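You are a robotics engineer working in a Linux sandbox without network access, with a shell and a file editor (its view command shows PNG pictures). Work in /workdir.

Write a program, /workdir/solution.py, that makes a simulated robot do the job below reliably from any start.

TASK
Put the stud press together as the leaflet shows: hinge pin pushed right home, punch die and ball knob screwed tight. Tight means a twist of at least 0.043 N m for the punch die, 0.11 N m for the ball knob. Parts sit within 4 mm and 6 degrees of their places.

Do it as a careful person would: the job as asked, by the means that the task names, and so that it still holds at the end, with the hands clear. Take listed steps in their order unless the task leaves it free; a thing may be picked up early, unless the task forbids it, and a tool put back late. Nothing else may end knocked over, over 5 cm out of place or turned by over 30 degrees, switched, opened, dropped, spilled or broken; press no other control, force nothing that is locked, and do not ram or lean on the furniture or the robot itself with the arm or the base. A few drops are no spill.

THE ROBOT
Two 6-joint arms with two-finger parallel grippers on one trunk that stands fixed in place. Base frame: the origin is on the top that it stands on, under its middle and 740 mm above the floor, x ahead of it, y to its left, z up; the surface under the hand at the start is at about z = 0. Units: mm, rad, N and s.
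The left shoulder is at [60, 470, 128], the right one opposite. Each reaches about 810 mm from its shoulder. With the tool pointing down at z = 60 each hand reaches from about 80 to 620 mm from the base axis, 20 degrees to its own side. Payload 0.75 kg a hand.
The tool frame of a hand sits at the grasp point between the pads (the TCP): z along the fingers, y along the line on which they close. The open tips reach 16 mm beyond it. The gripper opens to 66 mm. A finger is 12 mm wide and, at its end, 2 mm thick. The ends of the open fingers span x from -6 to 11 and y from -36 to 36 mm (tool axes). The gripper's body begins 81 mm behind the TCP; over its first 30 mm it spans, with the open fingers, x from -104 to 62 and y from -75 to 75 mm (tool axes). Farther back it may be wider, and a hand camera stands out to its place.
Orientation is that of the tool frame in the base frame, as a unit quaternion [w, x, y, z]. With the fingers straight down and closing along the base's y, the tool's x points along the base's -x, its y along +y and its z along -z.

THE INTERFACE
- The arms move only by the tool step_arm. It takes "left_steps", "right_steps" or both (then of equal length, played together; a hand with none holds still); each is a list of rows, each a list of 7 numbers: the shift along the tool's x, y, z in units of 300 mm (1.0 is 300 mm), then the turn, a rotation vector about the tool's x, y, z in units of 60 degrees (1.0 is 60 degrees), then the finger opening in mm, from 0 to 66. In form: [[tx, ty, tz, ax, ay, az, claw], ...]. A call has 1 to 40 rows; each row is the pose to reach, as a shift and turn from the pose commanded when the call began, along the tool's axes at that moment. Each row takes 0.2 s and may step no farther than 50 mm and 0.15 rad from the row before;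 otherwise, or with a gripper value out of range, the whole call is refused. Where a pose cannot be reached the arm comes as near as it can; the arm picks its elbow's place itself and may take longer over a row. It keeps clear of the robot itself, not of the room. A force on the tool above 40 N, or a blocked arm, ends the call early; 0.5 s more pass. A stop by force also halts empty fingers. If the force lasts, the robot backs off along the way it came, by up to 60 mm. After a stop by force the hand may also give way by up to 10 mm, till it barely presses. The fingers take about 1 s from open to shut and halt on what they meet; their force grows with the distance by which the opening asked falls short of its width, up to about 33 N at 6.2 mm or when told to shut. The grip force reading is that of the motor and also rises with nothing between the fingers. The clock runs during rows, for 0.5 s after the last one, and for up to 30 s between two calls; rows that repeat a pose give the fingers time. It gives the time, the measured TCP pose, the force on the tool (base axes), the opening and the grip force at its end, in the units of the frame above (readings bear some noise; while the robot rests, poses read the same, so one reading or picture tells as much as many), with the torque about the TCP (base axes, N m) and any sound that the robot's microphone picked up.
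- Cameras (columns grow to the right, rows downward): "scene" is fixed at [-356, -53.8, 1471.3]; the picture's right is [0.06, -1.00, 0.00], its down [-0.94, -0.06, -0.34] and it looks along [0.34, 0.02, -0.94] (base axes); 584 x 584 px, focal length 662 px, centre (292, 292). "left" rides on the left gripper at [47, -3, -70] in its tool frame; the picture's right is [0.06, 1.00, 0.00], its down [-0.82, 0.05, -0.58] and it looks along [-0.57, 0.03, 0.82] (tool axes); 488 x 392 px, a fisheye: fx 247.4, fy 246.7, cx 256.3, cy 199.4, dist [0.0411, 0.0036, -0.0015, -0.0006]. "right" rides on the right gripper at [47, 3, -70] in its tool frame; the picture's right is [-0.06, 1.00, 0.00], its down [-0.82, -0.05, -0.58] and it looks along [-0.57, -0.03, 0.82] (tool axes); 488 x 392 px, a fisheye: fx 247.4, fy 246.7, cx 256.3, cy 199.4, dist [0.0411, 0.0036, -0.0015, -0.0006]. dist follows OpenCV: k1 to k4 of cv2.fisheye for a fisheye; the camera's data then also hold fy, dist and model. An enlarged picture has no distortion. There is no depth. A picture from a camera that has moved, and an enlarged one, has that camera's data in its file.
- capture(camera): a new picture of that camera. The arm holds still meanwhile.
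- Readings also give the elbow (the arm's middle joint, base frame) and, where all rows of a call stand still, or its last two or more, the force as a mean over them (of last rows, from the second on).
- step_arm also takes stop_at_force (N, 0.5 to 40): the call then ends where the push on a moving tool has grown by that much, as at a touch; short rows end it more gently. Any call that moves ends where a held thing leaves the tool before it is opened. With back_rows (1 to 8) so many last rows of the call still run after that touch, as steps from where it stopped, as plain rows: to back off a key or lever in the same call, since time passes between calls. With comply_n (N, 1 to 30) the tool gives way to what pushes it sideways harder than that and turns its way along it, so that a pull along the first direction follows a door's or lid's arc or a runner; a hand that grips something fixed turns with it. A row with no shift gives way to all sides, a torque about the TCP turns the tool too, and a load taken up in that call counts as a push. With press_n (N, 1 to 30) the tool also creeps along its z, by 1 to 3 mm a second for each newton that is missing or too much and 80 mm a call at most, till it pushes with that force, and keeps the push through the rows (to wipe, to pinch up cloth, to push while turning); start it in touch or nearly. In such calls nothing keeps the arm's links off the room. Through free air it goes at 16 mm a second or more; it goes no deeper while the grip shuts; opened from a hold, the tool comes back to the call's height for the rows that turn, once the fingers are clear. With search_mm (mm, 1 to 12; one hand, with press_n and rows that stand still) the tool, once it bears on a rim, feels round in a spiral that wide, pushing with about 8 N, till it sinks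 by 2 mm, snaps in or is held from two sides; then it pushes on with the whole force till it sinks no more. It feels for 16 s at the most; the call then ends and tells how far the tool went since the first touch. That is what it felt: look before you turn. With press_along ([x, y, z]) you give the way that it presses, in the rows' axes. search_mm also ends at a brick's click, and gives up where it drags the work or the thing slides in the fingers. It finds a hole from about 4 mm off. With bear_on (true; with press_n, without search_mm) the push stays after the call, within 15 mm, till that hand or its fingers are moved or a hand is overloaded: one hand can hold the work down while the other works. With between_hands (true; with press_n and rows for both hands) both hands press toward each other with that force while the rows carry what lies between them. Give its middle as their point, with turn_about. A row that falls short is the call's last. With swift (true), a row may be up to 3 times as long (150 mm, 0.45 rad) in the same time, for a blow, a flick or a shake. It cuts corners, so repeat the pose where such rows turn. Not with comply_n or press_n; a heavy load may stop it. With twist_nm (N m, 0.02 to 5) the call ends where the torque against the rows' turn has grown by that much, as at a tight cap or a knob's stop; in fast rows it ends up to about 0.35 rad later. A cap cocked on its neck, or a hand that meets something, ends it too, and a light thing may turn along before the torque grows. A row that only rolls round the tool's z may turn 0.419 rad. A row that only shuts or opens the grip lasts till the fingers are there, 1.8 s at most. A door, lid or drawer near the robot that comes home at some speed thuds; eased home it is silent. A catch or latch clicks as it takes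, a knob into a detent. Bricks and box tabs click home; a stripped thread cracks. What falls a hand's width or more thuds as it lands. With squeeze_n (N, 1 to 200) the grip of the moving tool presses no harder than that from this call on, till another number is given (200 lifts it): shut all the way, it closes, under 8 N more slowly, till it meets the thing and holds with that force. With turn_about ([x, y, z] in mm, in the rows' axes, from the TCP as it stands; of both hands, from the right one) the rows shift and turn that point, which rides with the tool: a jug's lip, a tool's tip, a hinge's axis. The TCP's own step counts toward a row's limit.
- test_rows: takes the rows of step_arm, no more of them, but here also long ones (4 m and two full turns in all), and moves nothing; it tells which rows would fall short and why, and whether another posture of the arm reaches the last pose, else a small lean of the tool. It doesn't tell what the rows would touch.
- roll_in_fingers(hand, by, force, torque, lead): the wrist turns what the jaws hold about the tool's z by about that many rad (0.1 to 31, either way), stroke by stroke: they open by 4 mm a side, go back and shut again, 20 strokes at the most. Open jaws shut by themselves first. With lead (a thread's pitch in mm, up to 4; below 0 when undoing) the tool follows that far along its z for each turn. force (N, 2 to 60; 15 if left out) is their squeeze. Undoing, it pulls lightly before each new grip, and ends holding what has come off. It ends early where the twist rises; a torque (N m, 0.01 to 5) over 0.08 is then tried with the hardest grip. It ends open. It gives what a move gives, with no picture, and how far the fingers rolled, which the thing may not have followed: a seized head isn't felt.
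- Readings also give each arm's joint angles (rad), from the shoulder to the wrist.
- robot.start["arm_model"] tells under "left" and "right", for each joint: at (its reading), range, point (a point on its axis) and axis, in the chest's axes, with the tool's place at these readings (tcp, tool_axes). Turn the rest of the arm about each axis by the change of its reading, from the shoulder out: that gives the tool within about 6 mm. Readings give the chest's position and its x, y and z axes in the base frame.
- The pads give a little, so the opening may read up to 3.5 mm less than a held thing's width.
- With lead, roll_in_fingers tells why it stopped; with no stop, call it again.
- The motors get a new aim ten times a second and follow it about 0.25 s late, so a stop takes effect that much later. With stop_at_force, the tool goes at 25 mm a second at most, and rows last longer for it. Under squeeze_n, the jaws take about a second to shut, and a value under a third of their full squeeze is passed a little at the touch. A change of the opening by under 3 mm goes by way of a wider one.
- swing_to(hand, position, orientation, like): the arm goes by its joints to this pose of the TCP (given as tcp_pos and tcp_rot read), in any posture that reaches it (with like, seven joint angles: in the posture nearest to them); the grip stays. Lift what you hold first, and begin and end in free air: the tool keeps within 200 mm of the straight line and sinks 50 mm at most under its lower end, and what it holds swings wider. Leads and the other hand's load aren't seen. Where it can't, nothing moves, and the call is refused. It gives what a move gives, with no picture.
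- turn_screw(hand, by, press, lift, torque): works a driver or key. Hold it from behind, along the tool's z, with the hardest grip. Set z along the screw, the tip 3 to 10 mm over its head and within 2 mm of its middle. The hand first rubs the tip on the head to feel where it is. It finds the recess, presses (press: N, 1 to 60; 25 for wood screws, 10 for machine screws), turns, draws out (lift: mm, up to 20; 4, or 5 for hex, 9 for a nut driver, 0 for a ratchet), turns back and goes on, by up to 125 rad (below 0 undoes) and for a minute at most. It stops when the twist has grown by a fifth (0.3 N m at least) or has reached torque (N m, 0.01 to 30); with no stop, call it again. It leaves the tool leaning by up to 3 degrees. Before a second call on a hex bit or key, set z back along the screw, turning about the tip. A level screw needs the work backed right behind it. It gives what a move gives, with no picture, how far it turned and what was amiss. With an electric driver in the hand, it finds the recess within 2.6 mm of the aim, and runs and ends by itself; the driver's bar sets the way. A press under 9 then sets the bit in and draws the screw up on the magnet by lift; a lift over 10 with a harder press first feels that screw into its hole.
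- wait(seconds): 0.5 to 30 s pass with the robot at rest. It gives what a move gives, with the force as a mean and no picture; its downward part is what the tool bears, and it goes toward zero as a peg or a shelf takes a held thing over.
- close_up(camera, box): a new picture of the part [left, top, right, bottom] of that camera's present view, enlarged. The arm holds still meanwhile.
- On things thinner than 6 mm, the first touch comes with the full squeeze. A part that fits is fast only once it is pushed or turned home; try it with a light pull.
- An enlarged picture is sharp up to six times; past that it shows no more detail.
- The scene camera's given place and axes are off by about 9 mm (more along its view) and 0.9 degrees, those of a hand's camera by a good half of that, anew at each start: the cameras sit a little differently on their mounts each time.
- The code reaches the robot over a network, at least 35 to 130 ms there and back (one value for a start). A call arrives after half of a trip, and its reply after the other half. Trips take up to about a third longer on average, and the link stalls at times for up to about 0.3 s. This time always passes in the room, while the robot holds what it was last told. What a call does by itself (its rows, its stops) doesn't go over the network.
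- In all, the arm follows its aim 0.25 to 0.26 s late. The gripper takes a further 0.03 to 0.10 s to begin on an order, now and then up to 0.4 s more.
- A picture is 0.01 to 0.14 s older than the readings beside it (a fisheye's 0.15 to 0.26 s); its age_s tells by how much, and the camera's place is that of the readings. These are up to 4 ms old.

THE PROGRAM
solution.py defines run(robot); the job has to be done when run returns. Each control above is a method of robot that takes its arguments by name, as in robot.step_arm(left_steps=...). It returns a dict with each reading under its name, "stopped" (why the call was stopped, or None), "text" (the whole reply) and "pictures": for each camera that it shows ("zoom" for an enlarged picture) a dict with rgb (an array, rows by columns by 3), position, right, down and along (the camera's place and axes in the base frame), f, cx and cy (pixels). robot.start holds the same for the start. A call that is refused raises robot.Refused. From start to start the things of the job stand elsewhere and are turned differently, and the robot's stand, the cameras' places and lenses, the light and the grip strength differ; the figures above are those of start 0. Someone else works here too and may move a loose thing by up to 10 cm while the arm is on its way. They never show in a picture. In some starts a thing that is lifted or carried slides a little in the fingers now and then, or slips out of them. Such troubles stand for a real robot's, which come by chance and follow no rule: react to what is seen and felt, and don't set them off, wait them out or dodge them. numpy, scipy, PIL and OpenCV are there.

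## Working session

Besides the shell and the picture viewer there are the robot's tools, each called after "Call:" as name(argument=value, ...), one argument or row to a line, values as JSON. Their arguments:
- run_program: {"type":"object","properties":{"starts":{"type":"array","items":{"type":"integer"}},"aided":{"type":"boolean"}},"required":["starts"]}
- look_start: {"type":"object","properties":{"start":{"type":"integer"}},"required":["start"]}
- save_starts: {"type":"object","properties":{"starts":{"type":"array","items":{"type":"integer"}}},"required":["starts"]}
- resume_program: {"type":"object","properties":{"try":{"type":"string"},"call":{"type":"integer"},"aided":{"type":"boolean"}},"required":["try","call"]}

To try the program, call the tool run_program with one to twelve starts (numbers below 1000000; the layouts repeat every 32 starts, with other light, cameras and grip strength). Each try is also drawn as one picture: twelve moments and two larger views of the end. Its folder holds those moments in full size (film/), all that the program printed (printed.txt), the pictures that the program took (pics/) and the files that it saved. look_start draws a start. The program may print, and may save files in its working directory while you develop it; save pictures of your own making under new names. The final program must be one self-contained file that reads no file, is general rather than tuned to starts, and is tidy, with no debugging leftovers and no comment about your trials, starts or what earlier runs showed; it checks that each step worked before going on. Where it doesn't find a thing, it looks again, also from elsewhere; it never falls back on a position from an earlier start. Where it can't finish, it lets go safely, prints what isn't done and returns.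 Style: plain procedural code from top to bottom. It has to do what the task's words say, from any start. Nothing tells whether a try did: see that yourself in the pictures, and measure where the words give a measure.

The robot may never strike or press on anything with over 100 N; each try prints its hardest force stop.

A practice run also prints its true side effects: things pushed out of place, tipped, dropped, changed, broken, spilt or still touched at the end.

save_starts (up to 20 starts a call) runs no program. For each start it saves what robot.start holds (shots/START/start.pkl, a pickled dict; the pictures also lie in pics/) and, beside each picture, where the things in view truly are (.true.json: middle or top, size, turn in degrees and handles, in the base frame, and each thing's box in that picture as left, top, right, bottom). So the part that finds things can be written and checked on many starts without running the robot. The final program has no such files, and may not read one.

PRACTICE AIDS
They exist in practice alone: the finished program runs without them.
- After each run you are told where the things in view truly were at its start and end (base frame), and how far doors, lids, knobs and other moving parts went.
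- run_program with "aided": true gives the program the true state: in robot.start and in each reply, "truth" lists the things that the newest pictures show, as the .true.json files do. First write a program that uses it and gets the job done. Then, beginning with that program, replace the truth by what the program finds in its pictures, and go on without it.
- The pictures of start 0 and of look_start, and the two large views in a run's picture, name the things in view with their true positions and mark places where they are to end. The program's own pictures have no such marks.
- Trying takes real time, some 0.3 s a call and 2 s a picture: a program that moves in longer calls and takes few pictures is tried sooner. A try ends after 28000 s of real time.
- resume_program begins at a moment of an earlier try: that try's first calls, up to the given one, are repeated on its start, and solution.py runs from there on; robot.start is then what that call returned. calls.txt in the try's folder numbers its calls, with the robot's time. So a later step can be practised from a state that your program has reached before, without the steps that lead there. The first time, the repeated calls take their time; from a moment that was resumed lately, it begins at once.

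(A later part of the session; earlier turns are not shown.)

```bash
cd /workdir && cat src/g_sight.py
```

```text
# ---------------------------------------------------------------- looking, and learning the arms' errors

CAMERA = shift(47, 0, -70) @ turn(EY, -35 * DEG) @ turn(EZ, np.pi / 2)
ARM_NOISE = np.diag([0.25] * 3 + [0.0012] * 3) ** 2
survey = SimpleNamespace(sightings=[], stands=[], doubt=np.diag(np.tile(ARM_DOUBT, 2) ** 2))


def as_view(hand, picture):
    """A picture with the posture in which it was taken."""
    arm = arms[hand]
    told = pose(np.stack([picture["right"], picture["down"], picture["along"]], 1), picture["position"])
    lens = {key: picture[key] for key in ("f", "fy", "cx", "cy", "dist", "model") if key in picture}
    if not hasattr(arm, "mount"):
        arm.mount = inv(ideal_pose(hand, arm.q)) @ pose(rotation(rotvec(told)), told[:3, 3])
        arm.lens, arm.size = lens, np.array(picture["rgb"].shape[1::-1])
    return dict(rgb=balanced(picture["rgb"], arm.greens), lens=lens, hand=hand, q=arm.q, gap=arm.gap)


def snap(hand):
    return as_view(hand, link.robot.capture(camera=hand)["pictures"][hand])


def zoom(hand, points, radius):
    """An enlarged picture of the balls round the points."""
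    arm = arms[hand]
    X = apply(inv(tool_pose(hand) @ mount_pose(hand)), np.atleast_2d(points))
    uv, reach = project(dict(lens=arm.lens), X), arm.lens["f"] * radius / norm(X)[:, None]
    low, high = (uv - reach).min(0), (uv + reach).max(0)
    half = np.clip(max(high - low) / 2, 42, 190)
    middle = np.clip((low + high) / 2, half, arm.size - half)
    box = np.round([*middle - half, *middle + half]).tolist()
    return as_view(hand, link.robot.close_up(camera=hand, box=box)["pictures"]["zoom"])


def mount_pose(hand):
    return nudge(arms[hand].mount, arms[hand].errors[-6:])


def camera_pose(view):
    return tool_pose(view["hand"], view["q"]) @ mount_pose(view["hand"])


def camera_rates(view, point):
    """The camera's pose, and how each of the arm's errors moves a point that it sees."""
    T, rates = chain_pose(view["hand"], view["q"], arms[view["hand"]].errors)
    camera = T @ mount_pose(view["hand"])
    from_camera = carry(point - camera[:3, 3])
    rates = np.hstack([carry(point - T[:3, 3]) @ rates, from_camera @ np.kron(np.eye(2), T[:3, :3])])
    both = np.zeros((6, len(survey.doubt)))
    first = HANDS.index(view["hand"]) * len(ARM_DOUBT)
    both[:, first:first + len(ARM_DOUBT)] = rates
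    return camera, both, from_camera @ ARM_NOISE @ from_camera.T


def stand_rates(index):
    """How x, y and yaw of one of the frame's stands move it."""
    rates = np.zeros((6, len(survey.doubt)))
    rates[[0, 1, 5], 2 * len(ARM_DOUBT) + 3 * index + np.arange(3)] = 1
    return rates


def new_stand(T, mm, rad):
    """Notes that the frame now stands near T."""
    survey.stands.append(np.array([T[0, 3], T[1, 3], azimuth(T[:3, 0])]))
    survey.doubt = np.pad(survey.doubt, (0, 3))
    survey.doubt[-3:, -3:] = np.diag([mm, mm, rad]) ** 2
    note_frame(standing(T[0, 3], T[1, 3], 0, azimuth(T[:3, 0])))


def adjust():
    """Finds the errors of both arms and the frame's stands that explain all sightings best."""
    belief = 1 / np.append(np.tile(ARM_DOUBT, 2), [100, 100, 1] * len(survey.stands)) ** 2
    for _ in range(4):
        A = np.diag(belief)
        b = -belief * np.pad(np.append(*(arms[hand].errors for hand in HANDS)), (0, 3 * len(survey.stands)))
        for seen in survey.sightings:
            x, y, yaw = survey.stands[seen["stand"]]
            T = standing(x, y, 0, yaw)
            camera, rates, noise = camera_rates(seen, T[:3, 3])
            rates = stand_rates(seen["stand"]) - rates
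            miss = offset(T, camera @ seen["pose"])
            weight = np.linalg.solve(np.eye(6) + seen["gained"] @ noise, seen["gained"])
            weight = weight / (1 + seen.get("misfit", 0) / 30)
            A, b = A + rates.T @ weight @ rates, b + rates.T @ weight @ miss
            seen["terms"] = rates, miss, weight
        survey.doubt = np.linalg.inv(A)
        step = survey.doubt @ b
        for seen in survey.sightings:
            rates, miss, weight = seen.pop("terms")
            seen["misfit"] = (miss - rates @ step) @ weight @ (miss - rates @ step)
        for hand, part in zip(HANDS, step[:2 * len(ARM_DOUBT)].reshape(2, -1)):
            arms[hand].errors = arms[hand].errors + part
        survey.stands = list(survey.stands + step[2 * len(ARM_DOUBT):].reshape(-1, 3))
    x, y, yaw = survey.stands[-1]
    note_frame(standing(x, y, 0, yaw))


def screens(view, skip=()):
    """What may hide a thing in the view: the fingers, what they hold, the other arm and the known things."""
    arm, solids = arms[view["hand"]], finger_solids(view["gap"])
    if arm.held and arm.held not in skip:
        solids += placed(MODELS[arm.held]["solids"], arm.grip)
    solids = placed(solids, tool_pose(view["hand"], view["q"])) + ROOM[2:]
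    for name, T in world.items():
        if name not in skip:
            solids += placed(MODELS[name]["solids"], T)
    return solids + arm_solids(other(view["hand"]), skip)


def outline_score(view, camera, tinted, model, T, shifts, reach):
    """For T moved by each shift: how much more of the tint lies just inside its outline than outside."""
    points, _, out = contour(model, apply(inv(T), camera[:3, 3]))
    every = len(points) // 100 + 1
    points, out = apply(T, points[::every]), out[::every] @ T[:3, :3].T
    sides = points + shifts[:, None] + np.reshape([-reach, reach], (2, 1, 1, 1)) * out
    uv = project(view, apply(inv(camera), sides.reshape(-1, 3)).reshape(sides.shape))
    inside, outside = sample(tinted, uv)
    return np.mean((inside - outside) * in_picture(view, uv[1]), -1)


def grid(span, pitch, T=np.eye(4), levels=(0,)):
    """Shifts that cover a square in the xy plane of T, at each of the levels."""
    steps = np.arange(-(span // pitch), span // pitch + 1) * pitch
    return np.stack(np.meshgrid(steps, steps, levels), -1).reshape(-1, 3) @ T[:3, :3].T


def facing(camera, point):
    """A pose whose xy plane lies across the camera's line of sight to the point."""
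    return aimed(point - camera[:3, 3], (0.3, 0.5, 0.7))


def outline_search(view, model, guesses, span):
    """Each guess shifted over the table to where its outline suits the model's tint best; the best first."""
    camera, tinted = camera_pose(view), cv2.GaussianBlur(model["tint"](view["rgb"]), (0, 0), 2.0)
    found = []
    for T in guesses:
        for shifts, reach in ((grid(span, 10), 6.3), (grid(16, 4), 4.3)):
            scores = outline_score(view, camera, tinted, model, T, shifts, reach)
            T = moved(T, *shifts[scores.argmax()])
        found.append((scores.max(), T))
    return [T for _, T in sorted(found, key=lambda item: -item[0])]


def fit_frame(view, T):
    """Fits the frame's outline in the view, starting from T. Returns a sighting."""
    camera, rates, noise = camera_rates(view, T[:3, 3])
    rates = stand_rates(len(survey.stands) - 1) - rates
    doubt = 2 * (rates @ survey.doubt @ rates.T + noise)
    middle = apply(T, (-40, 0, 100))
    spread = np.sqrt(np.trace((carry(middle - T[:3, 3]) @ doubt @ carry(middle - T[:3, 3]).T)[:3, :3]))
    if spread > 4:
        shifts = grid(min(2 * spread, 45), 3, facing(camera, middle))
        tinted = cv2.GaussianBlur(blue(view["rgb"]), (0, 0), 1.5)
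        T = moved(T, *shifts[outline_score(view, camera, tinted, FRAME_OUTLINE, T, shifts, 4).argmax()])
    reaches = [reach for reach in (11, 8, 6, 6, 4) if reach < 2 * spread + 3] + [3, 2.5, 1.5]
    T, gained, share = fit_edges([view], [camera], [screens(view, ["frame"])], FRAME_OUTLINE, T, doubt, reaches)
    miss = offset(world["frame"], T)
    surprise = miss @ gained @ np.linalg.solve(np.eye(6) + doubt @ gained, miss)
    return dict(hand=view["hand"], q=view["q"], pose=inv(camera) @ T, gained=gained, share=share,
                stand=len(survey.stands) - 1, good=share > 0.6 and surprise < 25)


def sight_frame(view):
    """Learns from the frame's outline in the view. Tells whether it was where it should be."""
    seen = fit_frame(view, world["frame"])
    if seen["good"]:
        survey.sightings.append(seen)
        adjust()
    return seen["good"]


def search_frame(view, guesses, span):
    """Looks for the frame round the guesses and, if it is there, takes that as its stand."""
    new_stand(guesses[0], 20, 0.12)
    fits = []
    for T in outline_search(view, FRAME_OUTLINE, guesses, span)[:6]:
        world["frame"] = T
        fits.append((fit_frame(view, T), T))
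    seen, T = max(fits, key=lambda fit: fit[0]["share"] * fit[0]["good"])
    survey.stands[-1][:] = T[0, 3], T[1, 3], azimuth(T[:3, 0])
    if seen["good"] and seen["share"] > 0.7:
        survey.sightings.append(seen)
        adjust()
        return True
    del world["frame"]
    return False


def viewpoints(hand, target, distances, elevations, count=300, above=6.0):
    """Random tool poses whose camera shows the target so many degrees above its axis, and what each costs."""
    dice = link.dice
    rise = dice.uniform(*elevations, count) * DEG
    away = heading(dice.uniform(-np.pi, np.pi, count)) * np.cos(rise)[:, None] + np.outer(np.sin(rise), EZ)
    away[:, :2] += 0.3 * unit(SHOULDER[hand] - target)[..., :2] * np.cos(rise)[:, None]
    eyes = target + unit(away) * dice.uniform(*distances, (count, 1))
    poses = aimed(target - eyes, dice.normal(size=(count, 3)), eyes) @ turn(EX, -above * DEG) @ inv(CAMERA)
    cost = rate_poses(hand, poses[:, None], surroundings(hand), load=load_of(hand), want=30, need=20)
    cost += 1.5 * np.abs(rough_joints(hand, poses) - arms[hand].q).max(1)
    return poses[np.isfinite(cost)], cost[np.isfinite(cost)]


def study_frame(hand, count):
    """Looks at the frame from the sides that tell most about the arm's errors. Tells how often it fitted."""
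    fitted = 0
    for _ in range(count):
        middle = apply(world["frame"], (-40, 0, 100))
        poses, cost = viewpoints(hand, middle, (230, 300), (10, 65))
        for i, T in enumerate(poses):
            _, rates, noise = camera_rates(dict(hand=hand, q=rough_joints(hand, T)), middle)
            rates = stand_rates(len(survey.stands) - 1) - rates
            cost[i] -= 2.5 * np.linalg.slogdet(rates @ survey.doubt @ rates.T + 2 * noise)[1]
        go_to_best(hand, poses, cost, rest=2)
        fitted += sight_frame(snap(hand))
    return fitted


def find_frame(hand):
    """Looks at the middle of the table, from one side after another, until the frame is found."""
    world.pop("frame", None)
    guesses = standing(200, 0, 0, np.arange(0, 360, 10) * DEG) @ inv(FRAME_MIDDLE)
    for _ in range(6):
        go_to_best(hand, *viewpoints(hand, np.array([200, 0, 90]), (330, 380), (30, 50)), rest=2)
        if search_frame(snap(hand), guesses, 140):
            return
    raise Setback("the frame was not found")


def find_leaflet():
    """Finds the leaflet's stand, so that the arms can keep clear of it."""
    model, guesses = MODELS["leaflet"], standing(350, 0, 0, np.arange(-20, 21, 4) * DEG)
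    doubt = np.diag([10, 10, 1, 0.005, 0.005, 0.05]) ** 2
    for hand in HANDS * 3:
        poses, cost = viewpoints(hand, np.array([400, 0, 120]), (400, 480), (30, 60), 600, 12)
        go_to_best(hand, poses, cost + 0.05 * np.abs((poses @ CAMERA)[:, :2, 3] - (80, 0)).sum(1), rest=2)
        view = snap(hand)
        park(hand)
        fits = [fit_edges([view], [camera_pose(view)], [screens(view)], model, T, doubt, (12, 8, 6, 4, 3), 1.5)
                for T in outline_search(view, model, guesses, 170)[:3]]
        T, _, share = max(fits, key=lambda fit: fit[2])
        if share > 0.6:
            world["leaflet"] = T
            return
    raise Setback("the leaflet was not found")
```

```bash
cd /workdir && cat src/h_search.py
```

```text
# ---------------------------------------------------------------- finding things

CELL = 2.4
PLAN_X, PLAN_Y = np.arange(-140, 480, CELL), np.arange(-450, 480, CELL)
SWEEP_ABOVE, SWEEP_WIDTH = 19.0, 0.48

# The share of its outline that two close views must show for a thing to count as seen.
SURE = {"cup": 0.55, "spring": 0.42, "ram": 0.55, "punch": 0.42, "lever": 0.62, "pin": 0.52, "knob": 0.6,
        "die tray": 0.55, "lever tray": 0.55}


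def sight_worth(sight):
    """How much a view is worth for a spot on the table, by its steepness and nearness."""
    return ramp(unit(sight)[..., 2], 0.5, 0.8) * ramp(norm(sight), 560, 300)


def sweep(hand, views, centre):
    """Looks down on the part of the table round the centre that the views show least."""
    spots = np.stack(np.meshgrid(PLAN_X[15:-45:6], PLAN_Y[15:-10:6], 12), -1).reshape(-1, 3)
    solids = ROOM[2:] + [solid for name, T in world.items() for solid in placed(MODELS[name]["solids"], T)]
    spots = spots[distance_to(solids, spots, 10) > 1]
    need = 0.06 + 0.94 * ramp(norm(spots[:, :2] - centre[:2]), 290, 120)
    for view in views:
        camera = camera_pose(view)
        shown = in_picture(view, project(view, apply(inv(camera), spots)), 15)
        shown &= ray_depth(screens(view), camera[:3, 3], spots) > 1
        need *= 1 - 0.75 * shown * sight_worth(camera[:3, 3] - spots)
    targets = spots[link.dice.choice(len(spots), 400, p=need ** 2 / np.sum(need ** 2))]
    poses, cost = viewpoints(hand, targets, (260, 320), (58, 88), 400, SWEEP_ABOVE)
    poses, cost = poses[np.argsort(cost)[:60]], np.sort(cost)[:60]
    axes, gain = poses @ CAMERA @ turn(EX, SWEEP_ABOVE * DEG), []
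    for axis in axes:
        X = apply(inv(axis), spots)
        shown = (np.abs(X[:, :2]).max(1) < SWEEP_WIDTH * X[:, 2]) & (ray_depth(solids, axis[:3, 3], spots) > 1)
        gain.append(np.sum(need ** 2 * shown * sight_worth(axis[:3, 3] - spots)))
    best = go_to_best(hand, poses, cost - 25 * np.array(gain) / max(gain, default=1), opening=66, rest=2)
    views.append(zoom(hand, apply(axes[best], 300 * EZ), 300 * SWEEP_WIDTH))


def unexplained(view, name):
    """A coarse picture of how far the view is free, and a mask without the edges of known things."""
    rows, columns = view["rgb"].shape[:2]
    uv = np.stack(np.meshgrid(np.arange(0, columns, 4), np.arange(0, rows, 4)), -1)
    camera, solids = camera_pose(view), screens(view, [name])
    eye = camera[:3, 3]
    depth = ray_depth(solids, eye, apply(camera, pixel_rays(view, uv).reshape(-1, 3))).reshape(uv.shape[:2])
    heed = np.ones((rows, columns), np.float32)
    for known, T in world.items():
        if known != name:
            points, along, _ = contour(MODELS[known], apply(inv(T), eye))
            shown = ray_depth(solids, eye, apply(T, points)) > 0.98
            strokes = points[shown, None] + np.array([[-2.5], [2.5]]) * along[shown, None]
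            strokes = project(view, apply(inv(camera) @ T, strokes))
            cv2.polylines(heed, np.int32(strokes[np.abs(strokes).max((1, 2)) < 999].round()), False, 0, 4)
    return np.minimum(depth, 3000).astype(np.float32), heed


def plan(views, masks, height, colours):
    """What the views agree on at this height: twelve layers of level edges, and one for each colour."""
    points = np.stack(np.meshgrid(PLAN_X, PLAN_Y, height), -1).reshape(len(PLAN_Y), -1, 3)
    total = np.zeros((12 + len(colours), *points.shape[:2]), np.float32)
    weights = np.full(points.shape[:2], 0.3, np.float32)
    for view, (depth, heed) in zip(views, masks):
        camera = camera_pose(view)
        uv, sight = project(view, apply(inv(camera), points)), camera[:3, 3] - points
        weight = sight_worth(sight) * in_picture(view, uv) * (sample(depth, uv / 4) > norm(sight) - 8)
        rows, columns = np.nonzero(weight)
        if len(rows):
            rows, columns = slice(rows.min(), rows.max() + 1), slice(columns.min(), columns.max() + 1)
            uv, weight = uv[rows, columns], weight[rows, columns]
            uv = cv2.warpAffine(uv, 2 * np.eye(2, 3), (2 * uv.shape[1], 2 * len(uv)), borderMode=cv2.BORDER_REPLICATE)
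            rgb = sample(cv2.blur(view["rgb"], (3, 3)), uv)
            total[:12, rows, columns] += edge_layers(rgb, 2, sample(heed, uv))[:, ::2, ::2] * weight
            for layer, (colour, _) in zip(total[12:], colours):
                layer[rows, columns] += colour(rgb[::2, ::2]) * weight
            weights[rows, columns] += weight
    return np.pad(total / weights, ((0, 0), (100, 100), (100, 100)))


def ground_heights(skip):
    """The height of the known things over each cell of the plan."""
    cells = np.stack(np.meshgrid(PLAN_X, PLAN_Y, 0), -1).reshape(-1, 3)
    depth = ray_depth(obstacles(skip, False), 1e6 * EZ, cells)
    return np.float32(1e6 * (1 - depth)).reshape(len(PLAN_Y), -1)


def plan_search(name, views, rests, heights, count):
    """The likeliest poses of a thing, with their scores: one of its `rests`, on ground of one of the heights."""
    model, masks, plans = MODELS[name], [unexplained(view, name) for view in views], {}
    colours = model.get("colours", [])
    ground, reach = ground_heights([name]), 2 * round(0.6 * model["radius"] / CELL) + 1
    lowest, highest = cv2.erode(ground, np.ones((3, 3))), cv2.dilate(ground, np.ones((reach, reach)))

    def lookup(point, layer):
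        height = 4 + 6 * round((point[2] - 4) / 6)
        if height not in plans:
            plans[height] = plan(views, masks, height, colours)
        row, column = 100 + round(point[1] / CELL), 100 + round(point[0] / CELL)
        return plans[height][layer, row:row + len(PLAN_Y), column:column + len(PLAN_X)]

    best, which = np.zeros(ground.shape), np.zeros(ground.shape, int)
    poses = [(moved(T, z=height), height) for height in heights for T in rests]
    for index, (T, height) in enumerate(poses):
        points, along, out = contour(model, apply(inv(T), 1e5 * EZ))
        zone = np.searchsorted([top for _, top in colours], points[:, 2])
        points, along, out = apply(T, points), along @ T[:3, :3].T, out @ T[:3, :3].T
        keep = np.flatnonzero((np.abs(along[:, 2]) < 0.9) & (points[:, 2] < 110 + height))
        keep = keep[np.argsort(azimuth(points[keep] - points[keep].mean(0)))][::len(keep) // 60 + 1]
        sectors = [np.mean([lookup(points[i], layer_of(out[i])) for i in part], 0) for part in np.array_split(keep, 6)]
        score = np.mean(np.sqrt(np.maximum(sectors, 0)), 0) ** 2
        for k in set(zone[keep]) if colours else ():
            score *= 0.1 + 0.9 * np.mean([lookup(points[i] - 3 * out[i], 12 + k) for i in keep[zone[keep] == k][::3]], 0)
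        score *= (lowest < height + 3) & (highest > height - 3)
        which[score > best] = index
        best = np.maximum(best, score)
    peaks = np.argwhere(best >= cv2.dilate(best, np.ones((7, 7))))
    peaks = peaks[np.argsort(-best[tuple(peaks.T)])[:count]]
    return [(best[j, i], moved(poses[which[j, i]][0], PLAN_X[i], PLAN_Y[j])) for j, i in peaks]


def outline_match(view, camera, solids, model, T, shifts, mm):
    """For T moved by each shift: the sum of the edges within so many mm of its outline, and their count."""
    eye, back = camera[:3, 3], inv(camera)
    scale = min(1.0, round(2 / (mm * pixels_per_mm(view, camera, apply(T, model["middle"]))), 1) or 0.1)
    if scale not in view.setdefault("layers", {}):
        small = cv2.resize(view["rgb"], None, fx=scale, fy=scale, interpolation=cv2.INTER_AREA)
        view["layers"][scale] = edge_layers(small, 2)
    layers = view["layers"][scale]
    points, along, _ = contour(model, apply(inv(T), eye))
    every = len(points) // 120 + 1
    points, along = apply(T, points[::every]), along[::every] @ T[:3, :3].T
    uv = project(view, apply(back, points))
    keep = in_picture(view, uv) & (ray_depth(solids, eye, points) > 0.98)
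    layer = (layer_of(project(view, apply(back, points + along)) - uv)[keep] + 6) % 12
    uv = project(view, apply(back, (points[keep] + shifts[:, None]).reshape(-1, 3))).reshape(len(shifts), -1, 2)
    at = np.clip((uv + 0.5) * scale, 0, np.array(layers.shape[:0:-1]) - 1).astype(int)
    return np.sum(layers[layer, at[..., 1], at[..., 0]], 1), keep.sum()


def home_in(name, views, guesses, shifts, doubt, cameras=None, slack=1.0):
    """Fits a thing in the views, from the best of all guesses and shifts. Returns its pose and the share found."""
    model, cameras = MODELS[name], cameras or [camera_pose(view) for view in views]
    solids, starts = [screens(view, [name]) for view in views], []
    for T in guesses:
        sums, counts = zip(*(outline_match(*seen, model, T, shifts, 1.6) for seen in zip(views, cameras, solids)))
        scores = np.sum(sums, 0) / (sum(counts) + 20) * (1 - 0.01 * norm(shifts))
        starts.append((scores.max(), moved(T, *shifts[scores.argmax()])))
    fits = [fit_edges(views, cameras, solids, model, T, doubt, (2.5, 1.8, 1.2, 0.8, 0.6), slack, guesses[0])
            for _, T in sorted(starts, key=lambda start: -start[0])[:3]]
    T, _, share = max(fits, key=lambda fit: fit[2])
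    return T, share


def resting(name, tilt, height, step=360):
    """Poses of a thing tilted about its y with its middle over the origin, turned in steps of so many degrees."""
    T = turn(EY, tilt * DEG) @ shift(*-MODELS[name]["middle"])
    return list(shift(0, 0, height) @ turn(EZ, np.arange(0, 360, step) * DEG) @ T)


# How each thing rests where it was laid out, on ground of which heights.
RESTS = {"die tray": (list(turn(EZ, np.arange(0, 360, 4) * DEG)), [0]),
         "lever tray": (list(turn(EZ, np.arange(0, 360, 4) * DEG)), [0]),
         "cup": ([shift(0, 0, -15)], [46]), "spring": ([np.eye(4)], [46]), "ram": ([np.eye(4)], [0, 6]),
         "punch": (resting("punch", 180, 15.5), [0, 6]), "lever": (resting("lever", 0, 5, 3), [18]),
         "pin": (resting("pin", 87, 7, 12), [0, 6, 10]), "knob": ([shift(0, 0, 15)], [0, 6])}

# How a part may come to lie when it has fallen, and on what.
FALLEN = {"cup": resting("cup", 90, 11, 15) + resting("cup", 180, 14.4), "spring": resting("spring", 90, 11.1, 15)[:12],
          "ram": resting("ram", 86.4, 11, 6) + resting("ram", 180, 47.9), "punch": resting("punch", 90, 7.6, 15),
          "lever": resting("lever", 180, 5, 3), "pin": [], "knob": []}
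GROUNDS = [0, 6, 11, 16, 46]


def uneven(name, T):
    """Tells whether a thing at T may be tilted by what it lies on."""
    return abs(T[2, 2]) < 0.7 if name != "lever" else abs(T[2, 3] - 23) > 3 or T[2, 2] < 0.999


def rest_doubt(name, T):
    """How far a thing that was seen roughly may be from where it seemed to be."""
    return np.diag([4, 4, 3, 0.15, 0.15, 0.12] if uneven(name, T) else [4, 4, 1.2, 0.004, 0.004, 0.12]) ** 2


def near_poses(name, T):
    """T and the same turned a little about the thing's middle."""
    middle, large = pose(p=apply(T, MODELS[name]["middle"])), MODELS[name]["radius"] > 80
    yaws = np.array([0, -1, 1]) * (2 if large else 6) if large or uneven(name, T) else (0,)
    tilts = np.array([0, -1, 1]) * (5 if large else 12) if uneven(name, T) else (0,)
    level = T[:3, 1] if large else unit(np.cross(EZ, T[:3, 2]))
    return [middle @ turn(EZ, yaw * DEG) @ turn(level, tilt * DEG) @ inv(middle) @ T for yaw in yaws for tilt in tilts]


def showing(views, name, T, count, least=0.0):
    """The views that show the most of a thing at T, and more than the `least` share of it."""
    rim, worth = apply(T, MODELS[name]["edges"][::len(MODELS[name]["edges"]) // 40 + 1, :3]), []
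    for view in views:
        camera = camera_pose(view)
        shown = in_picture(view, project(view, apply(inv(camera), rim)))
        shown &= ray_depth(screens(view, [name]), camera[:3, 3], rim) > 0.98
        worth.append((shown.mean() > least) * shown.mean() * np.sqrt(pixels_per_mm(view, camera, rim.mean(0))))
    return [views[i] for i in np.argsort(worth)[::-1][:count] if worth[i] > 0.3 * max(worth)]


def spot(name, views, anyhow):
    """Where the views show a thing, at its usual rest or `anyhow`: the candidates with their scores, the best first."""
    rests, heights = RESTS[name]
    if anyhow and name in FALLEN:
        rests, heights = rests + FALLEN[name], sorted({*heights, *GROUNDS} - {10})
    found = []
    for score, T in plan_search(name, views, rests, heights, 1 if "tray" in name else 5):
        best = showing(views, name, T, 4)
        if score > 0.04 and best:
            T, share = home_in(name, best, near_poses(name, T), grid(4, 1.3), rest_doubt(name, T))
            found.append((score * share ** 2, score, share, T))
    return sorted(found, key=lambda item: -item[0])


def go_and_see(hand, points, distances, elevations, skip=(), earlier=(), apart=45, side=None):
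    """Takes the camera to where it sees the points best: so many degrees away from the earlier views, or from a side."""
    middle, arm = np.mean(points, 0), arms[hand]
    if not arm.held and clearance(hand, arm.q, surroundings(hand), 66)[0] > 5:
        arm.opening = 66
    poses, cost = viewpoints(hand, middle, distances, elevations, 500 if side is None else 1500, 14)
    eyes, solids = (poses @ CAMERA)[:, :3, 3], surroundings(hand, ["table", *skip])
    for view in earlier:
        along = np.abs(unit(eyes - middle) @ unit(camera_pose(view)[:3, 3] - middle))
        cost += 30 * ramp(np.arccos(along), apart * DEG, 0)
    if side is not None:
        cost += 25 * np.arccos(unit(eyes - middle) @ unit(side))
    order = np.argsort(cost)[:80]
    hidden = np.array([np.mean(ray_depth(solids, eyes[i], points) < 0.99) for i in order])
    go_to_best(hand, poses[order], cost[order] + 40 * hidden, rest=2)


def two_views(hand, name, T, margin, elevations):
    """Enlarged pictures, from two sides, of a thing at T."""
    model, views = MODELS[name], []
    rim = apply(T, model["edges"][::len(model["edges"]) // 40 + 1, :3])
    middle, radius = apply(T, model["middle"]), model["radius"] + margin
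    bare = distance_to(obstacles([name], False), rim, 10) > 2
    rim = rim[bare] if bare.any() else rim
    near = max(165, 1.9 * radius)
    for _ in range(2):
        go_and_see(hand, rim, (near, near + 45), elevations, [name], views)
        views.append(zoom(hand, middle, radius))
    return views


def set_straight(name, T):
    """The pose T, or the upright one where a round part nearly stands on end."""
    if name not in ("cup", "spring", "ram", "punch") or abs(T[2, 2]) < 0.9:
        return T
    middle = MODELS[name]["middle"]
    return aimed(np.sign(T[2, 2]) * EZ, T[:3, 0], apply(T, middle)) @ shift(*-middle)


def look_closely(name, T):
    """Looks at a loose thing from two sides and notes its pose. Tells whether it was there, near T."""
    T = set_straight(name, T)
    own = name in PARTS and norm((T[:3, 3] - SHOULDER[PARTS[name].hand])[:2]) < 590
    hand = PARTS[name].hand if own else nearer_hand(T[:3, 3])
    park(other(hand))
    views = two_views(hand, name, T, 18, (35, 88))
    shifts = grid(8, 1.6, levels=(-4, -2, 0, 2, 4)) if name in PARTS else grid(20, 1.6)
    T, share = home_in(name, views, near_poses(name, T), shifts, rest_doubt(name, T))
    if share > SURE[name]:
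        world[name] = with_hole(views, T) if name == "knob" else T
    return share > SURE[name]


def still_there(name, views):
    """Tells whether the views leave no doubt that a known thing is where it was."""
    T = world[name]
    best = showing(views, name, T, 3, 0.7)
    return not best or home_in(name, best, [T], grid(4, 1.3), rest_doubt(name, T))[1] > 0.4


def seek(hand, names, centre, anyhow=False):
    """Looks over the table round the centre until it has found the things.

    With `anyhow`, they may have fallen, and what else is loose there may have moved too.
    """
    views, tried, names = [], [], list(names)
    for count in range(18):
        hand = other(hand) if count in (7, 11, 15) else hand
        park(other(hand))
        sweep(hand, views, centre)
        if anyhow and count in (2, 6):
            gone = [name for name in RESTS if name in world and name not in mounted + names and not still_there(name, views)]
            names = [name for name in gone if "tray" in name] + names
            for name in gone:
                forget(name)
        for name in [name for name in names if name not in world and count >= 2]:
            for _, score, share, T in spot(name, views, anyhow or count >= 7)[:2]:
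                middle = apply(T, MODELS[name]["middle"])
                if share > 0.6 and score > 0.15 and ("tray" in name or not (anyhow or count >= 7)):
                    world[name] = T
                    centre = middle if "tray" in name and not anyhow else centre
                elif name in PARTS and share > (0.42 if count >= 4 else 0.55 if anyhow else 1):
                    if sum(n == name and norm(middle - p) < 12 for n, p in tried) < 1 + count // 9:
                        tried.append((name, middle))
                        with suppress(Setback):
                            look_closely(name, T)
                if name in world:
                    break
            if name not in world and "tray" in name:
                break
        if all(name in world for name in names):
            return park_both()
    raise Setback("not found: " + ", ".join(name for name in names if name not in world))


def find_hole(view, centre, pads=np.zeros(3)):
    """The direction in which the knob's hole opens, or None where the view does not show it.

    Dark patches near the line `pads`, on which the fingers hold it, are their shadows.
    """
    camera, height = camera_pose(view), np.linspace(-1, 1, 4000)
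    ways = heading(2.39996 * np.arange(4000)) * np.sqrt(1 - height ** 2)[:, None] + np.outer(height, EZ)
    eye, points = camera[:3, 3], centre + 15 * ways
    uv = project(view, apply(inv(camera), points))
    shown = (np.sum(unit(eye - points) * ways, 1) > 0.3) & in_picture(view, uv) & (np.abs(ways @ pads) < 0.75)
    shown &= ray_depth(screens(view, ["knob"]), eye, points) > 1
    if shown.sum() < 100:
        return None
    ways, colours = ways[shown], sample(view["rgb"], uv[shown])
    level, apart = colours[:, 0], np.arccos(np.clip(ways @ ways.T, -1, 1)) / DEG
    inside, ring = apart < 13, (apart > 20) & (apart < 27)
    around = np.sort(np.where(ring & (red(colours) > 0.5), level, 1e-3), 1)[:, -36]
    contrast = (1 - inside @ level / inside.sum(1) / around) * (inside.sum(1) > 30)
    if contrast.max() < 0.4:
        return None
    best = contrast.argmax()
    return unit((apart[best] < 24) * ramp(level / around[best], 0.9, 0.7) @ ways)


def with_hole(views, T):
    """The knob's pose T, turned as the views show its hole. A hole that they do not show is underneath."""
    holes = [find_hole(view, T[:3, 3]) for view in views]
    holes = [hole for hole in holes if hole is not None] or [-T[:3, 2] if T[2, 2] > 0.3 else -EZ]
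    return aimed(-np.sum(holes, 0), (0.3, 0.5, 0.7), T[:3, 3])
```

```bash
cd /workdir && cat src/i_hold.py src/j_frame.py
```

```text
# ---------------------------------------------------------------- taking and holding

def grasps_at(poses, width, shorts, rooms=(14,), price=0.0):
    """Ways to take a part where it is so wide, from tool poses in its axes.

    The TCP stays one of the `shorts` before the pose, and the fingers open by one of the `rooms` more than
    the width. The first of each is the best.
    """
    return [SimpleNamespace(pose=back(T, short), width=width, opening=min(width + room, 66),
                            price=price + 5 * (short - shorts[0]) + 0.7 * (rooms[0] - room))
            for T in poses for short in shorts for room in rooms]


def across(height, leans):
    """Tool poses at that height on a round part's axis. A lean above 0 has the camera on its upper side."""
    return shift(0, 0, height) @ turn(EY, np.pi + np.asarray(leans) * DEG)


LEVER_BEND = shift(95, 10, 0) @ turn(EZ, np.array([30, 210]) * DEG)
ENDWISE = np.array([turn(EZ, spin * DEG) @ aimed(EX, side * EY) @ shift(aside - PAD_X, 0, 0)
                    for side in (-1, 1) for spin in (0, 5) for aside in (-3, 3)])
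ALL_ROUND, SIDE_ON = np.arange(-165, 181, 15), np.array([60, 75, 90, 105, 120, -60, -75, -90, -105, -120])

# For each part: the hand that puts it in and its squeeze (N), how far it may swivel between the pads,
# the gaps (mm along its way) at which that hand needs room, the grasps that suit its place,
# and others that serve to shift it first.
PARTS = {
    "cup": SimpleNamespace(
        hand="left", squeeze=200, swivel=0.03, gaps=(0, 22),
        fitting=grasps_at(across(25.3, [-50, -55]), 22, (11,)),
        shifting=grasps_at(across(22, ALL_ROUND), 22, (8, 10))),
    "spring": SimpleNamespace(
        hand="left", squeeze=200, swivel=0.012, gaps=(0, 15),
        fitting=grasps_at(across(23, [-30, -45, 30, 45]), 22, (9,))
        + grasps_at(across(19, [-60, -75, 60, 75]), 22, (8,), price=4),
        shifting=grasps_at(across(15, ALL_ROUND), 22, (7, 9))),
    "ram": SimpleNamespace(
        hand="left", squeeze=200, swivel=0.1, gaps=(0, 45, 95),
        fitting=grasps_at(across(91.7, [-30, -45, 30, 45]), 27, (9,), (17,))
        + grasps_at(across(91.7, [-60, 60]), 27, (8,), (17,), 4),
        shifting=grasps_at(across(91.7, [0, -30, 30, -45, 45, -60, 60]), 27, (8,))
        + grasps_at(across(58, SIDE_ON), 16, (7, 9)) + grasps_at(across(14, [135, -135]), 16, (8,), price=8)),
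    "punch": SimpleNamespace(
        hand="left", squeeze=20, swivel=0.03, gaps=(0, 14),
        fitting=grasps_at(across(18, [100, 105, 110]), 15, (9, 10.5, 12)),
        shifting=grasps_at(across(16, ALL_ROUND), 15, (10, 11.5), (14, 9))),
    "lever": SimpleNamespace(
        hand="right", squeeze=200, swivel=0.1, gaps=(0, 28),
        fitting=grasps_at(LEVER_BEND @ turn(EX, np.pi), 20, (5, 8, 12), (16,)),
        shifting=grasps_at([*LEVER_BEND, *LEVER_BEND @ turn(EX, np.pi)], 20, (5, 8, 12), (16,))),
    "pin": SimpleNamespace(
        hand="left", squeeze=200, swivel=0.1, gaps=(8, 45),
        fitting=grasps_at(across(48, [75, 82, 90, 97, 105, 112]), 15.7, (6, 8, 9.5, 11), (13, 8)),
        shifting=grasps_at(across(47, SIDE_ON), 15.7, (7, 9.5, 11), (13, 8))
        + grasps_at([*across(12, SIDE_ON), *across(25, SIDE_ON)], 7.8, (10, 12), price=12)
        + grasps_at(moved(ENDWISE, z=47.4), 17.6, (19,), (12,), 18)),
    "knob": SimpleNamespace(
        hand="right", squeeze=24, swivel=0.002, gaps=(0, 30),
        fitting=grasps_at(across(0, [0]), 32, (3,), (18, 11)),
        shifting=grasps_at(across(0, ALL_ROUND), 32, (3,), (18,))),
}


def spins_of(name):
    """The turns about its own axis that leave a part as it is."""
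    return np.eye(4)[None] if name == "lever" else SPINS


def drawn_back(name, gaps):
    """The shifts, in a part's axes, back along the way by which it goes to its place."""
    return shift(0, gaps, 0) if name == "lever" else shift(0, 0, gaps)


def approach(tools):
    """Each tool pose with the poses that lead up to it."""
    return np.stack([tools, back(tools, 20), back(tools, 45)], 1)


def rate_grasp(hand, name, T, grasp, skip=()):
    """The cost of taking a part at T in this way, and the best tool pose for it."""
    tools = T @ spins_of(name) @ grasp.pose
    cost = rate_poses(hand, approach(tools), obstacles([name, *skip]), grasp.opening, want=8, need=0.5)
    return cost.min() + grasp.price, tools[cost.argmin()]


def rate_place(hand, name, grip, width, gaps):
    """For each spin of a part held so: the tool poses at those gaps from its place, and their cost."""
    tools = place_of(name) @ spins_of(name)[:, None] @ drawn_back(name, np.array(gaps)) @ inv(grip)
    inside = {"ram": "spring", "punch": "ram", "knob": "lever"}.get(name)
    return tools, rate_poses(hand, tools, surroundings(hand, [name, inside]), width + 8, want=9, need=-2)


def choose_grasp(name, T):
    """The best way to take a part at T so that it can be put in its place: cost, tool pose and grasp."""
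    part, best = PARTS[name], (np.inf, None, None)
    for grasp in sorted(part.fitting, key=lambda grasp: grasp.price):
        cost, tool = rate_grasp(part.hand, name, T, grasp) if grasp.price < best[0] else (np.inf, None)
        if cost < best[0]:
            cost += rate_place(part.hand, name, inv(grasp.pose), grasp.width, part.gaps)[1].min()
        if cost < best[0]:
            best = cost, tool, grasp
    return best


def reach_in(hand, tool):
    """Brings the open fingers from just before a tool pose to it."""
    slide(hand, back(tool, 8), 10)
    settle(hand, back(tool, 8), 1.2, 3)
    slide(hand, tool, 4)
    settle(hand, tool, 1.0, 3)


def last_look(hand, name, tool, opening):
    """Stops just before a tool pose at a part, and corrects it by where the hand's own camera sees the part."""
    model, T = MODELS[name], world[name]
    travel(hand, back(tool, 45), opening=opening)
    settle(hand, back(tool, 45), 2.5, 2)
    view = zoom(hand, apply(T, model["middle"]), model["radius"] + 12)
    shifts = grid(7, 1, facing(camera_pose(view), T[:3, 3]))
    seen, share = home_in(name, [view], [T], shifts, np.diag([2.5, 2.5, 1.2, 0.004, 0.004, 0.03]) ** 2, slack=0.3)
    if share < 0.45:
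        raise Setback(f"the {name} is not where it was")
    return seen @ inv(T) @ tool, seen


def take(hand, name, tool, grasp):
    """Closes the fingers on a part at this tool pose."""
    arm = arms[hand]
    tool, world[name] = last_look(hand, name, tool, grasp.opening)
    arm.way_out, arm.wide = back(tool, 45), grasp.opening
    reach_in(hand, tool)
    miss = offset(np.eye(4), inv(tool_pose(hand)) @ tool)
    drive(hand, [], 0, rest=1, squeeze_n=PARTS[name].squeeze)
    if not -6 < arm.gap - grasp.width < 2.5:
        raise Setback(f"the fingers missed the {name}")
    arm.origin = world.pop(name)
    arm.grip = arm.sure_grip = nudge(np.eye(4), miss * (1, 0, 1, 0, 1, 0)) @ inv(tool) @ arm.origin
    arm.held, arm.width, arm.way_out = name, arm.gap, None


def held_pose(hand):
    return tool_pose(hand) @ arms[hand].grip


def open_up(hand):
    """Takes the strain off the arm and opens the fingers."""
    arm = arms[hand]
    slide(hand, tool_pose(hand), 5, lean=True)
    if arm.held:
        world[arm.held], arm.held = held_pose(hand), None
    arm.way_out = back(tool_pose(hand), 40)
    set_fingers(hand, arm.wide)


def withdraw(hand):
    """Goes back to where the hand was last in free air."""
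    arm = arms[hand]
    way_out, arm.way_out = arm.way_out, None
    if way_out is not None:
        slide(hand, way_out, 4 if arm.held else 8)


def let_go(hand):
    open_up(hand)
    withdraw(hand)


def anchored(views, name):
    """The cameras' poses as the edges of a known thing in the views tell them, and how far off each may be."""
    T, doubt, cameras, slacks = world[name], np.diag([2.0] * 3 + [0.003] * 3) ** 2, [], []
    span, limit = (8, 12) if name == "lever" else (4, 3.8)
    for view in views:
        camera = camera_pose(view)
        aim = apply(camera, pixel_rays(view, np.array(view["rgb"].shape[1::-1]) / 2))
        seen, share = home_in(name, [view], [T], grid(span, 0.8, facing(camera, aim)), doubt, slack=0.01)
        sure = share > 0.5 and norm((seen - T)[:3, 3]) < limit + 1.7 * (share > 0.7)
        cameras.append(T @ inv(seen) @ camera if sure else camera)
        slacks.append(0.15 if sure else 1.5)
    return cameras, slacks


def anchor_for(name):
    """The thing against which a part is measured."""
    return "lever" if name == "knob" else "frame"


def gauge(hand, views, swivel=None):
    """Measures in the views where the held part is, against the thing that it goes on. Returns the anchored cameras.

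    One view leaves much in doubt, so it is always weighed against the last grip that was known for sure.
    """
    arm, tool = arms[hand], tool_pose(hand)
    anchors, swivel = anchored(views, anchor_for(arm.held)), swivel or PARTS[arm.held].swivel
    axes = carry(tool[:3, :3] @ (arm.sure_grip[:3, 3] - 6 * EZ)) @ np.kron(np.eye(2), tool[:3, :3])
    doubt = axes @ np.diag([2.2, 1.3, 1.7, 0.002, swivel, 0.004]) ** 2 @ axes.T
    pivot, fits = tool @ shift(0, 0, 8), []
    for span, steps in ((4, (0, -1, 1)), (14, (0, -1, 1, -2, 2, -3.2, 3.2, -5, 5))):
        turns = turn(EY, 0.7 * swivel * np.array(steps if swivel > 0.01 else [0]))
        guesses = pivot @ turns @ inv(pivot) @ tool @ arm.sure_grip
        shifts = grid(span, 1.3, tool @ SIDEWAYS, (-3.9, -2.6, -1.3, 0, 1.3, 2.6, 3.9) if arm.held == "knob" else (-1.3, 0, 1.3))
        fits.append(home_in(arm.held, views, guesses, shifts, doubt * (span / 4) ** 2, *anchors))
        if fits[0][1] > 0.75:
            break
    T, share = fits[-1] if fits[-1][1] > fits[0][1] + 0.1 else fits[0]
    if share < 0.35:
        raise Setback(f"the {arm.held} cannot be made out in the fingers")
    arm.grip = inv(tool) @ T
    arm.sure_grip = arm.grip if len(views) > 1 else arm.sure_grip
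    return anchors


# ---------------------------------------------------------------- setting the frame to rights

# The frame is too heavy to lift. It is slid to where both hands reach all of it, and turned about its pivot.
WORK_YAW, WORK_SPOT = -50 * DEG, np.array([180.0, 15.0, 0.0])
PIVOT = shift(-48, 0, 0)
SPANNER_PLAY = 51 * DEG
LOOSE = ("ram", "punch", "pin", "knob")


def footprint(yaws):
    """Points on the rim of the frame's foot, from its pivot, at each of the yaws."""
    rim = FRAME_OUTLINE["edges"][:, :3]
    return apply(turn(EZ, yaws) @ inv(PIVOT), rim[rim[:, 2] < 5][::3] * (1, 1, 0) + 6 * EZ).reshape(-1, 3)


def plan_frame():
    """Where the frame's pivot should go, by what angle to turn it there, and the loose parts in the way."""
    here, yaw = (world["frame"] @ PIVOT)[:3, 3], azimuth(world["frame"][:3, 0])
    loose = [name for name in LOOSE if name in world]
    fixed = obstacles(["frame", "table", *loose])
    short, plans = wrap(WORK_YAW - yaw), []
    for angle in (short, short - 2 * np.pi * np.sign(short)):
        swept = footprint(yaw + np.linspace(0, angle, int(abs(angle) / 0.15) + 2))
        for spot_ in [here, *(WORK_SPOT + grid(50, 10))]:
            way = [footprint(yaw) + here + (spot_ - here) * share for share in (0.3, 0.6)]
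            points = np.vstack([swept + spot_] + way)
            cost = 60 * ramp(distance_to(fixed, swept + spot_, 25).min(), 22, -8) ** 2 + 1.5 * abs(angle)
            cost += 8 * (norm(spot_ - WORK_SPOT) / 40) ** 2 + 0.05 * norm(spot_ - here) + 9 * (norm(spot_ - here) > 0)
            blocking = [name for name in loose
                        if distance_to(placed(MODELS[name]["solids"], world[name]), points, 20).min() < 16]
            plans.append((cost + 12 * len(blocking), spot_, angle, blocking, points))
    return min(plans, key=lambda plan_: plan_[0])[1:]


def refind_frame(hand, guess):
    """Finds the frame again near the guess, after it has moved."""
    guesses = guess @ PIVOT @ turn(EZ, np.arange(-32, 33, 8) * DEG) @ inv(PIVOT)
    for _ in range(3):
        world["frame"] = guess
        go_to_best(hand, *viewpoints(hand, apply(guess, (-40, 0, 100)), (260, 320), (25, 55)), rest=2)
        del world["frame"]
        if search_frame(snap(hand), guesses, 40):
            return
    find_frame(hand)


def turn_frame(angle):
    """Turns the frame on the spot, with the open fingers as a spanner across its arm."""
    pivot = world["frame"] @ PIVOT
    hand = nearer_hand(pivot[:3, 3])
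    roll = angle + np.sign(angle) * SPANNER_PLAY
    tools = pivot @ shift(0, 0, 147) @ turn(EZ, np.array([0, np.pi])) @ turn(EX, np.pi)
    ends = rough_joints(hand, tools)[:, 5, None] - [0, roll]
    tool = tools[go_to_best(hand, back(tools, 45), np.abs(ends).max(1), opening=66)]
    settle(hand, back(tool, 45), 2, 3)
    slide(hand, tool, 10)
    for part in np.linspace(0, roll, int(abs(roll) / 0.9) + 2)[1:]:
        sunk = tool[2, 3] + tool_pose(hand, arms[hand].goal)[2, 3] - tool_pose(hand)[2, 3]
        slide(hand, moved(tool, z=max(sunk - tool[2, 3], -10)) @ turn(EZ, -part), 15, lean=True)
    slide(hand, tool_pose(hand) @ turn(EZ, np.sign(angle) * (SPANNER_PLAY - 0.05)), 15)
    guess = standing(*tool_pose(hand)[:2, 3], 0, azimuth(pivot[:3, 0]) + angle) @ inv(PIVOT)
    slide(hand, back(tool_pose(hand), 45), 10)
    refind_frame(hand, guess)
    park(hand)


def drag_frame(way):
    """Slides the frame by its anvil, low enough not to tip it."""
    tools = (world["frame"] @ SPINS[:, None] @ back(across(27, [-45, -55]), 9)).reshape(-1, 4, 4)
    costs = {}
    for hand in HANDS:
        costs[hand] = rate_poses(hand, approach(tools), surroundings(hand), 56, want=8, need=0.5)
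        costs[hand] += rate_poses(hand, approach(moved(tools, *way)), surroundings(hand, ["frame"]), 56, need=3)
        costs[hand] += 0.2 * np.abs(tools[:, :3, 1] @ way)
    hand = min(HANDS, key=lambda side: costs[side].min())
    tool = tools[go_to_best(hand, back(tools, 45), costs[hand], opening=56)]
    arms[hand].wide, arms[hand].way_out = 56, back(tool, 45)
    settle(hand, back(tool, 45), 2.5, 2)
    reach_in(hand, tool)
    drive(hand, [], 0, rest=1, squeeze_n=200)
    start, force = tool_pose(hand), 10.0
    for _ in range(12):
        here = tool_pose(hand)
        left = way - (here - start)[:3, 3] * (1, 1, 0)
        if norm(left) < 6 or force > 30 or arms[hand].gap < 30:
            break
        ahead = moved(start, *way - left + unit(left) * min(norm(left) - 3, 10))
        aim = pushing(hand, ahead, force * unit(left) + 4 * EZ, here[:3, 3])
        if drive(hand, np.linspace(arms[hand].goal, aim, 7)[1:], lean=True)["stopped"]:
            break
        force += 2.5 * (norm((tool_pose(hand) - here)[:3, 3]) < 5)
    gone = (tool_pose(hand) - start)[:3, 3] * (1, 1, 0)
    guess = moved(world["frame"] @ turn(EZ, 0.0075 * gone @ world["frame"][:3, 1]), *gone)
    let_go(hand)
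    refind_frame(hand, guess)
    park(hand)


def can_take(name, frame):
    """Tells whether a loose part could be taken, if the frame stood so and the other parts were gone."""
    stand, world["frame"] = world["frame"], frame
    ways = [(hand, grasp) for grasp in PARTS[name].shifting for hand in HANDS]
    possible = any(rate_grasp(hand, name, world[name], grasp, LOOSE)[0] < 45 for hand, grasp in ways)
    world["frame"] = stand
    return possible


def set_frame():
    """Brings the frame to its working stand, after shifting the loose parts that it would hit or hem in."""
    passed = np.zeros((0, 3))
    for _ in range(10):
        spot_, angle, blocking, swept = plan_frame()
        way = spot_ - (world["frame"] @ PIVOT)[:3, 3]
        if norm(way) < 14 and abs(angle) < 7 * DEG:
            break
        stand = standing(*spot_, azimuth(world["frame"][:3, 0]) + angle) @ inv(PIVOT)
        blocking += [name for name in LOOSE if name in world and not can_take(name, stand) and can_take(name, world["frame"])]
        if blocking:
            locate(blocking[0])
            if not restage(blocking[0], swept):
                make_room(blocking[0], swept)
            park_both()
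            continue
        passed = np.vstack([passed, swept])
        if norm(way) > 14:
            drag_frame(way)
        else:
            turn_frame(np.clip(angle, -1.8, 1.8))
    for hand in HANDS[::-1]:
        study_frame(hand, 1)
        park(hand)
    for name in ("die tray", "lever tray"):
        if distance_to(placed(MODELS[name]["solids"], world[name]), passed, 20).min(initial=20) < 14:
            look_closely(name, world[name])
```

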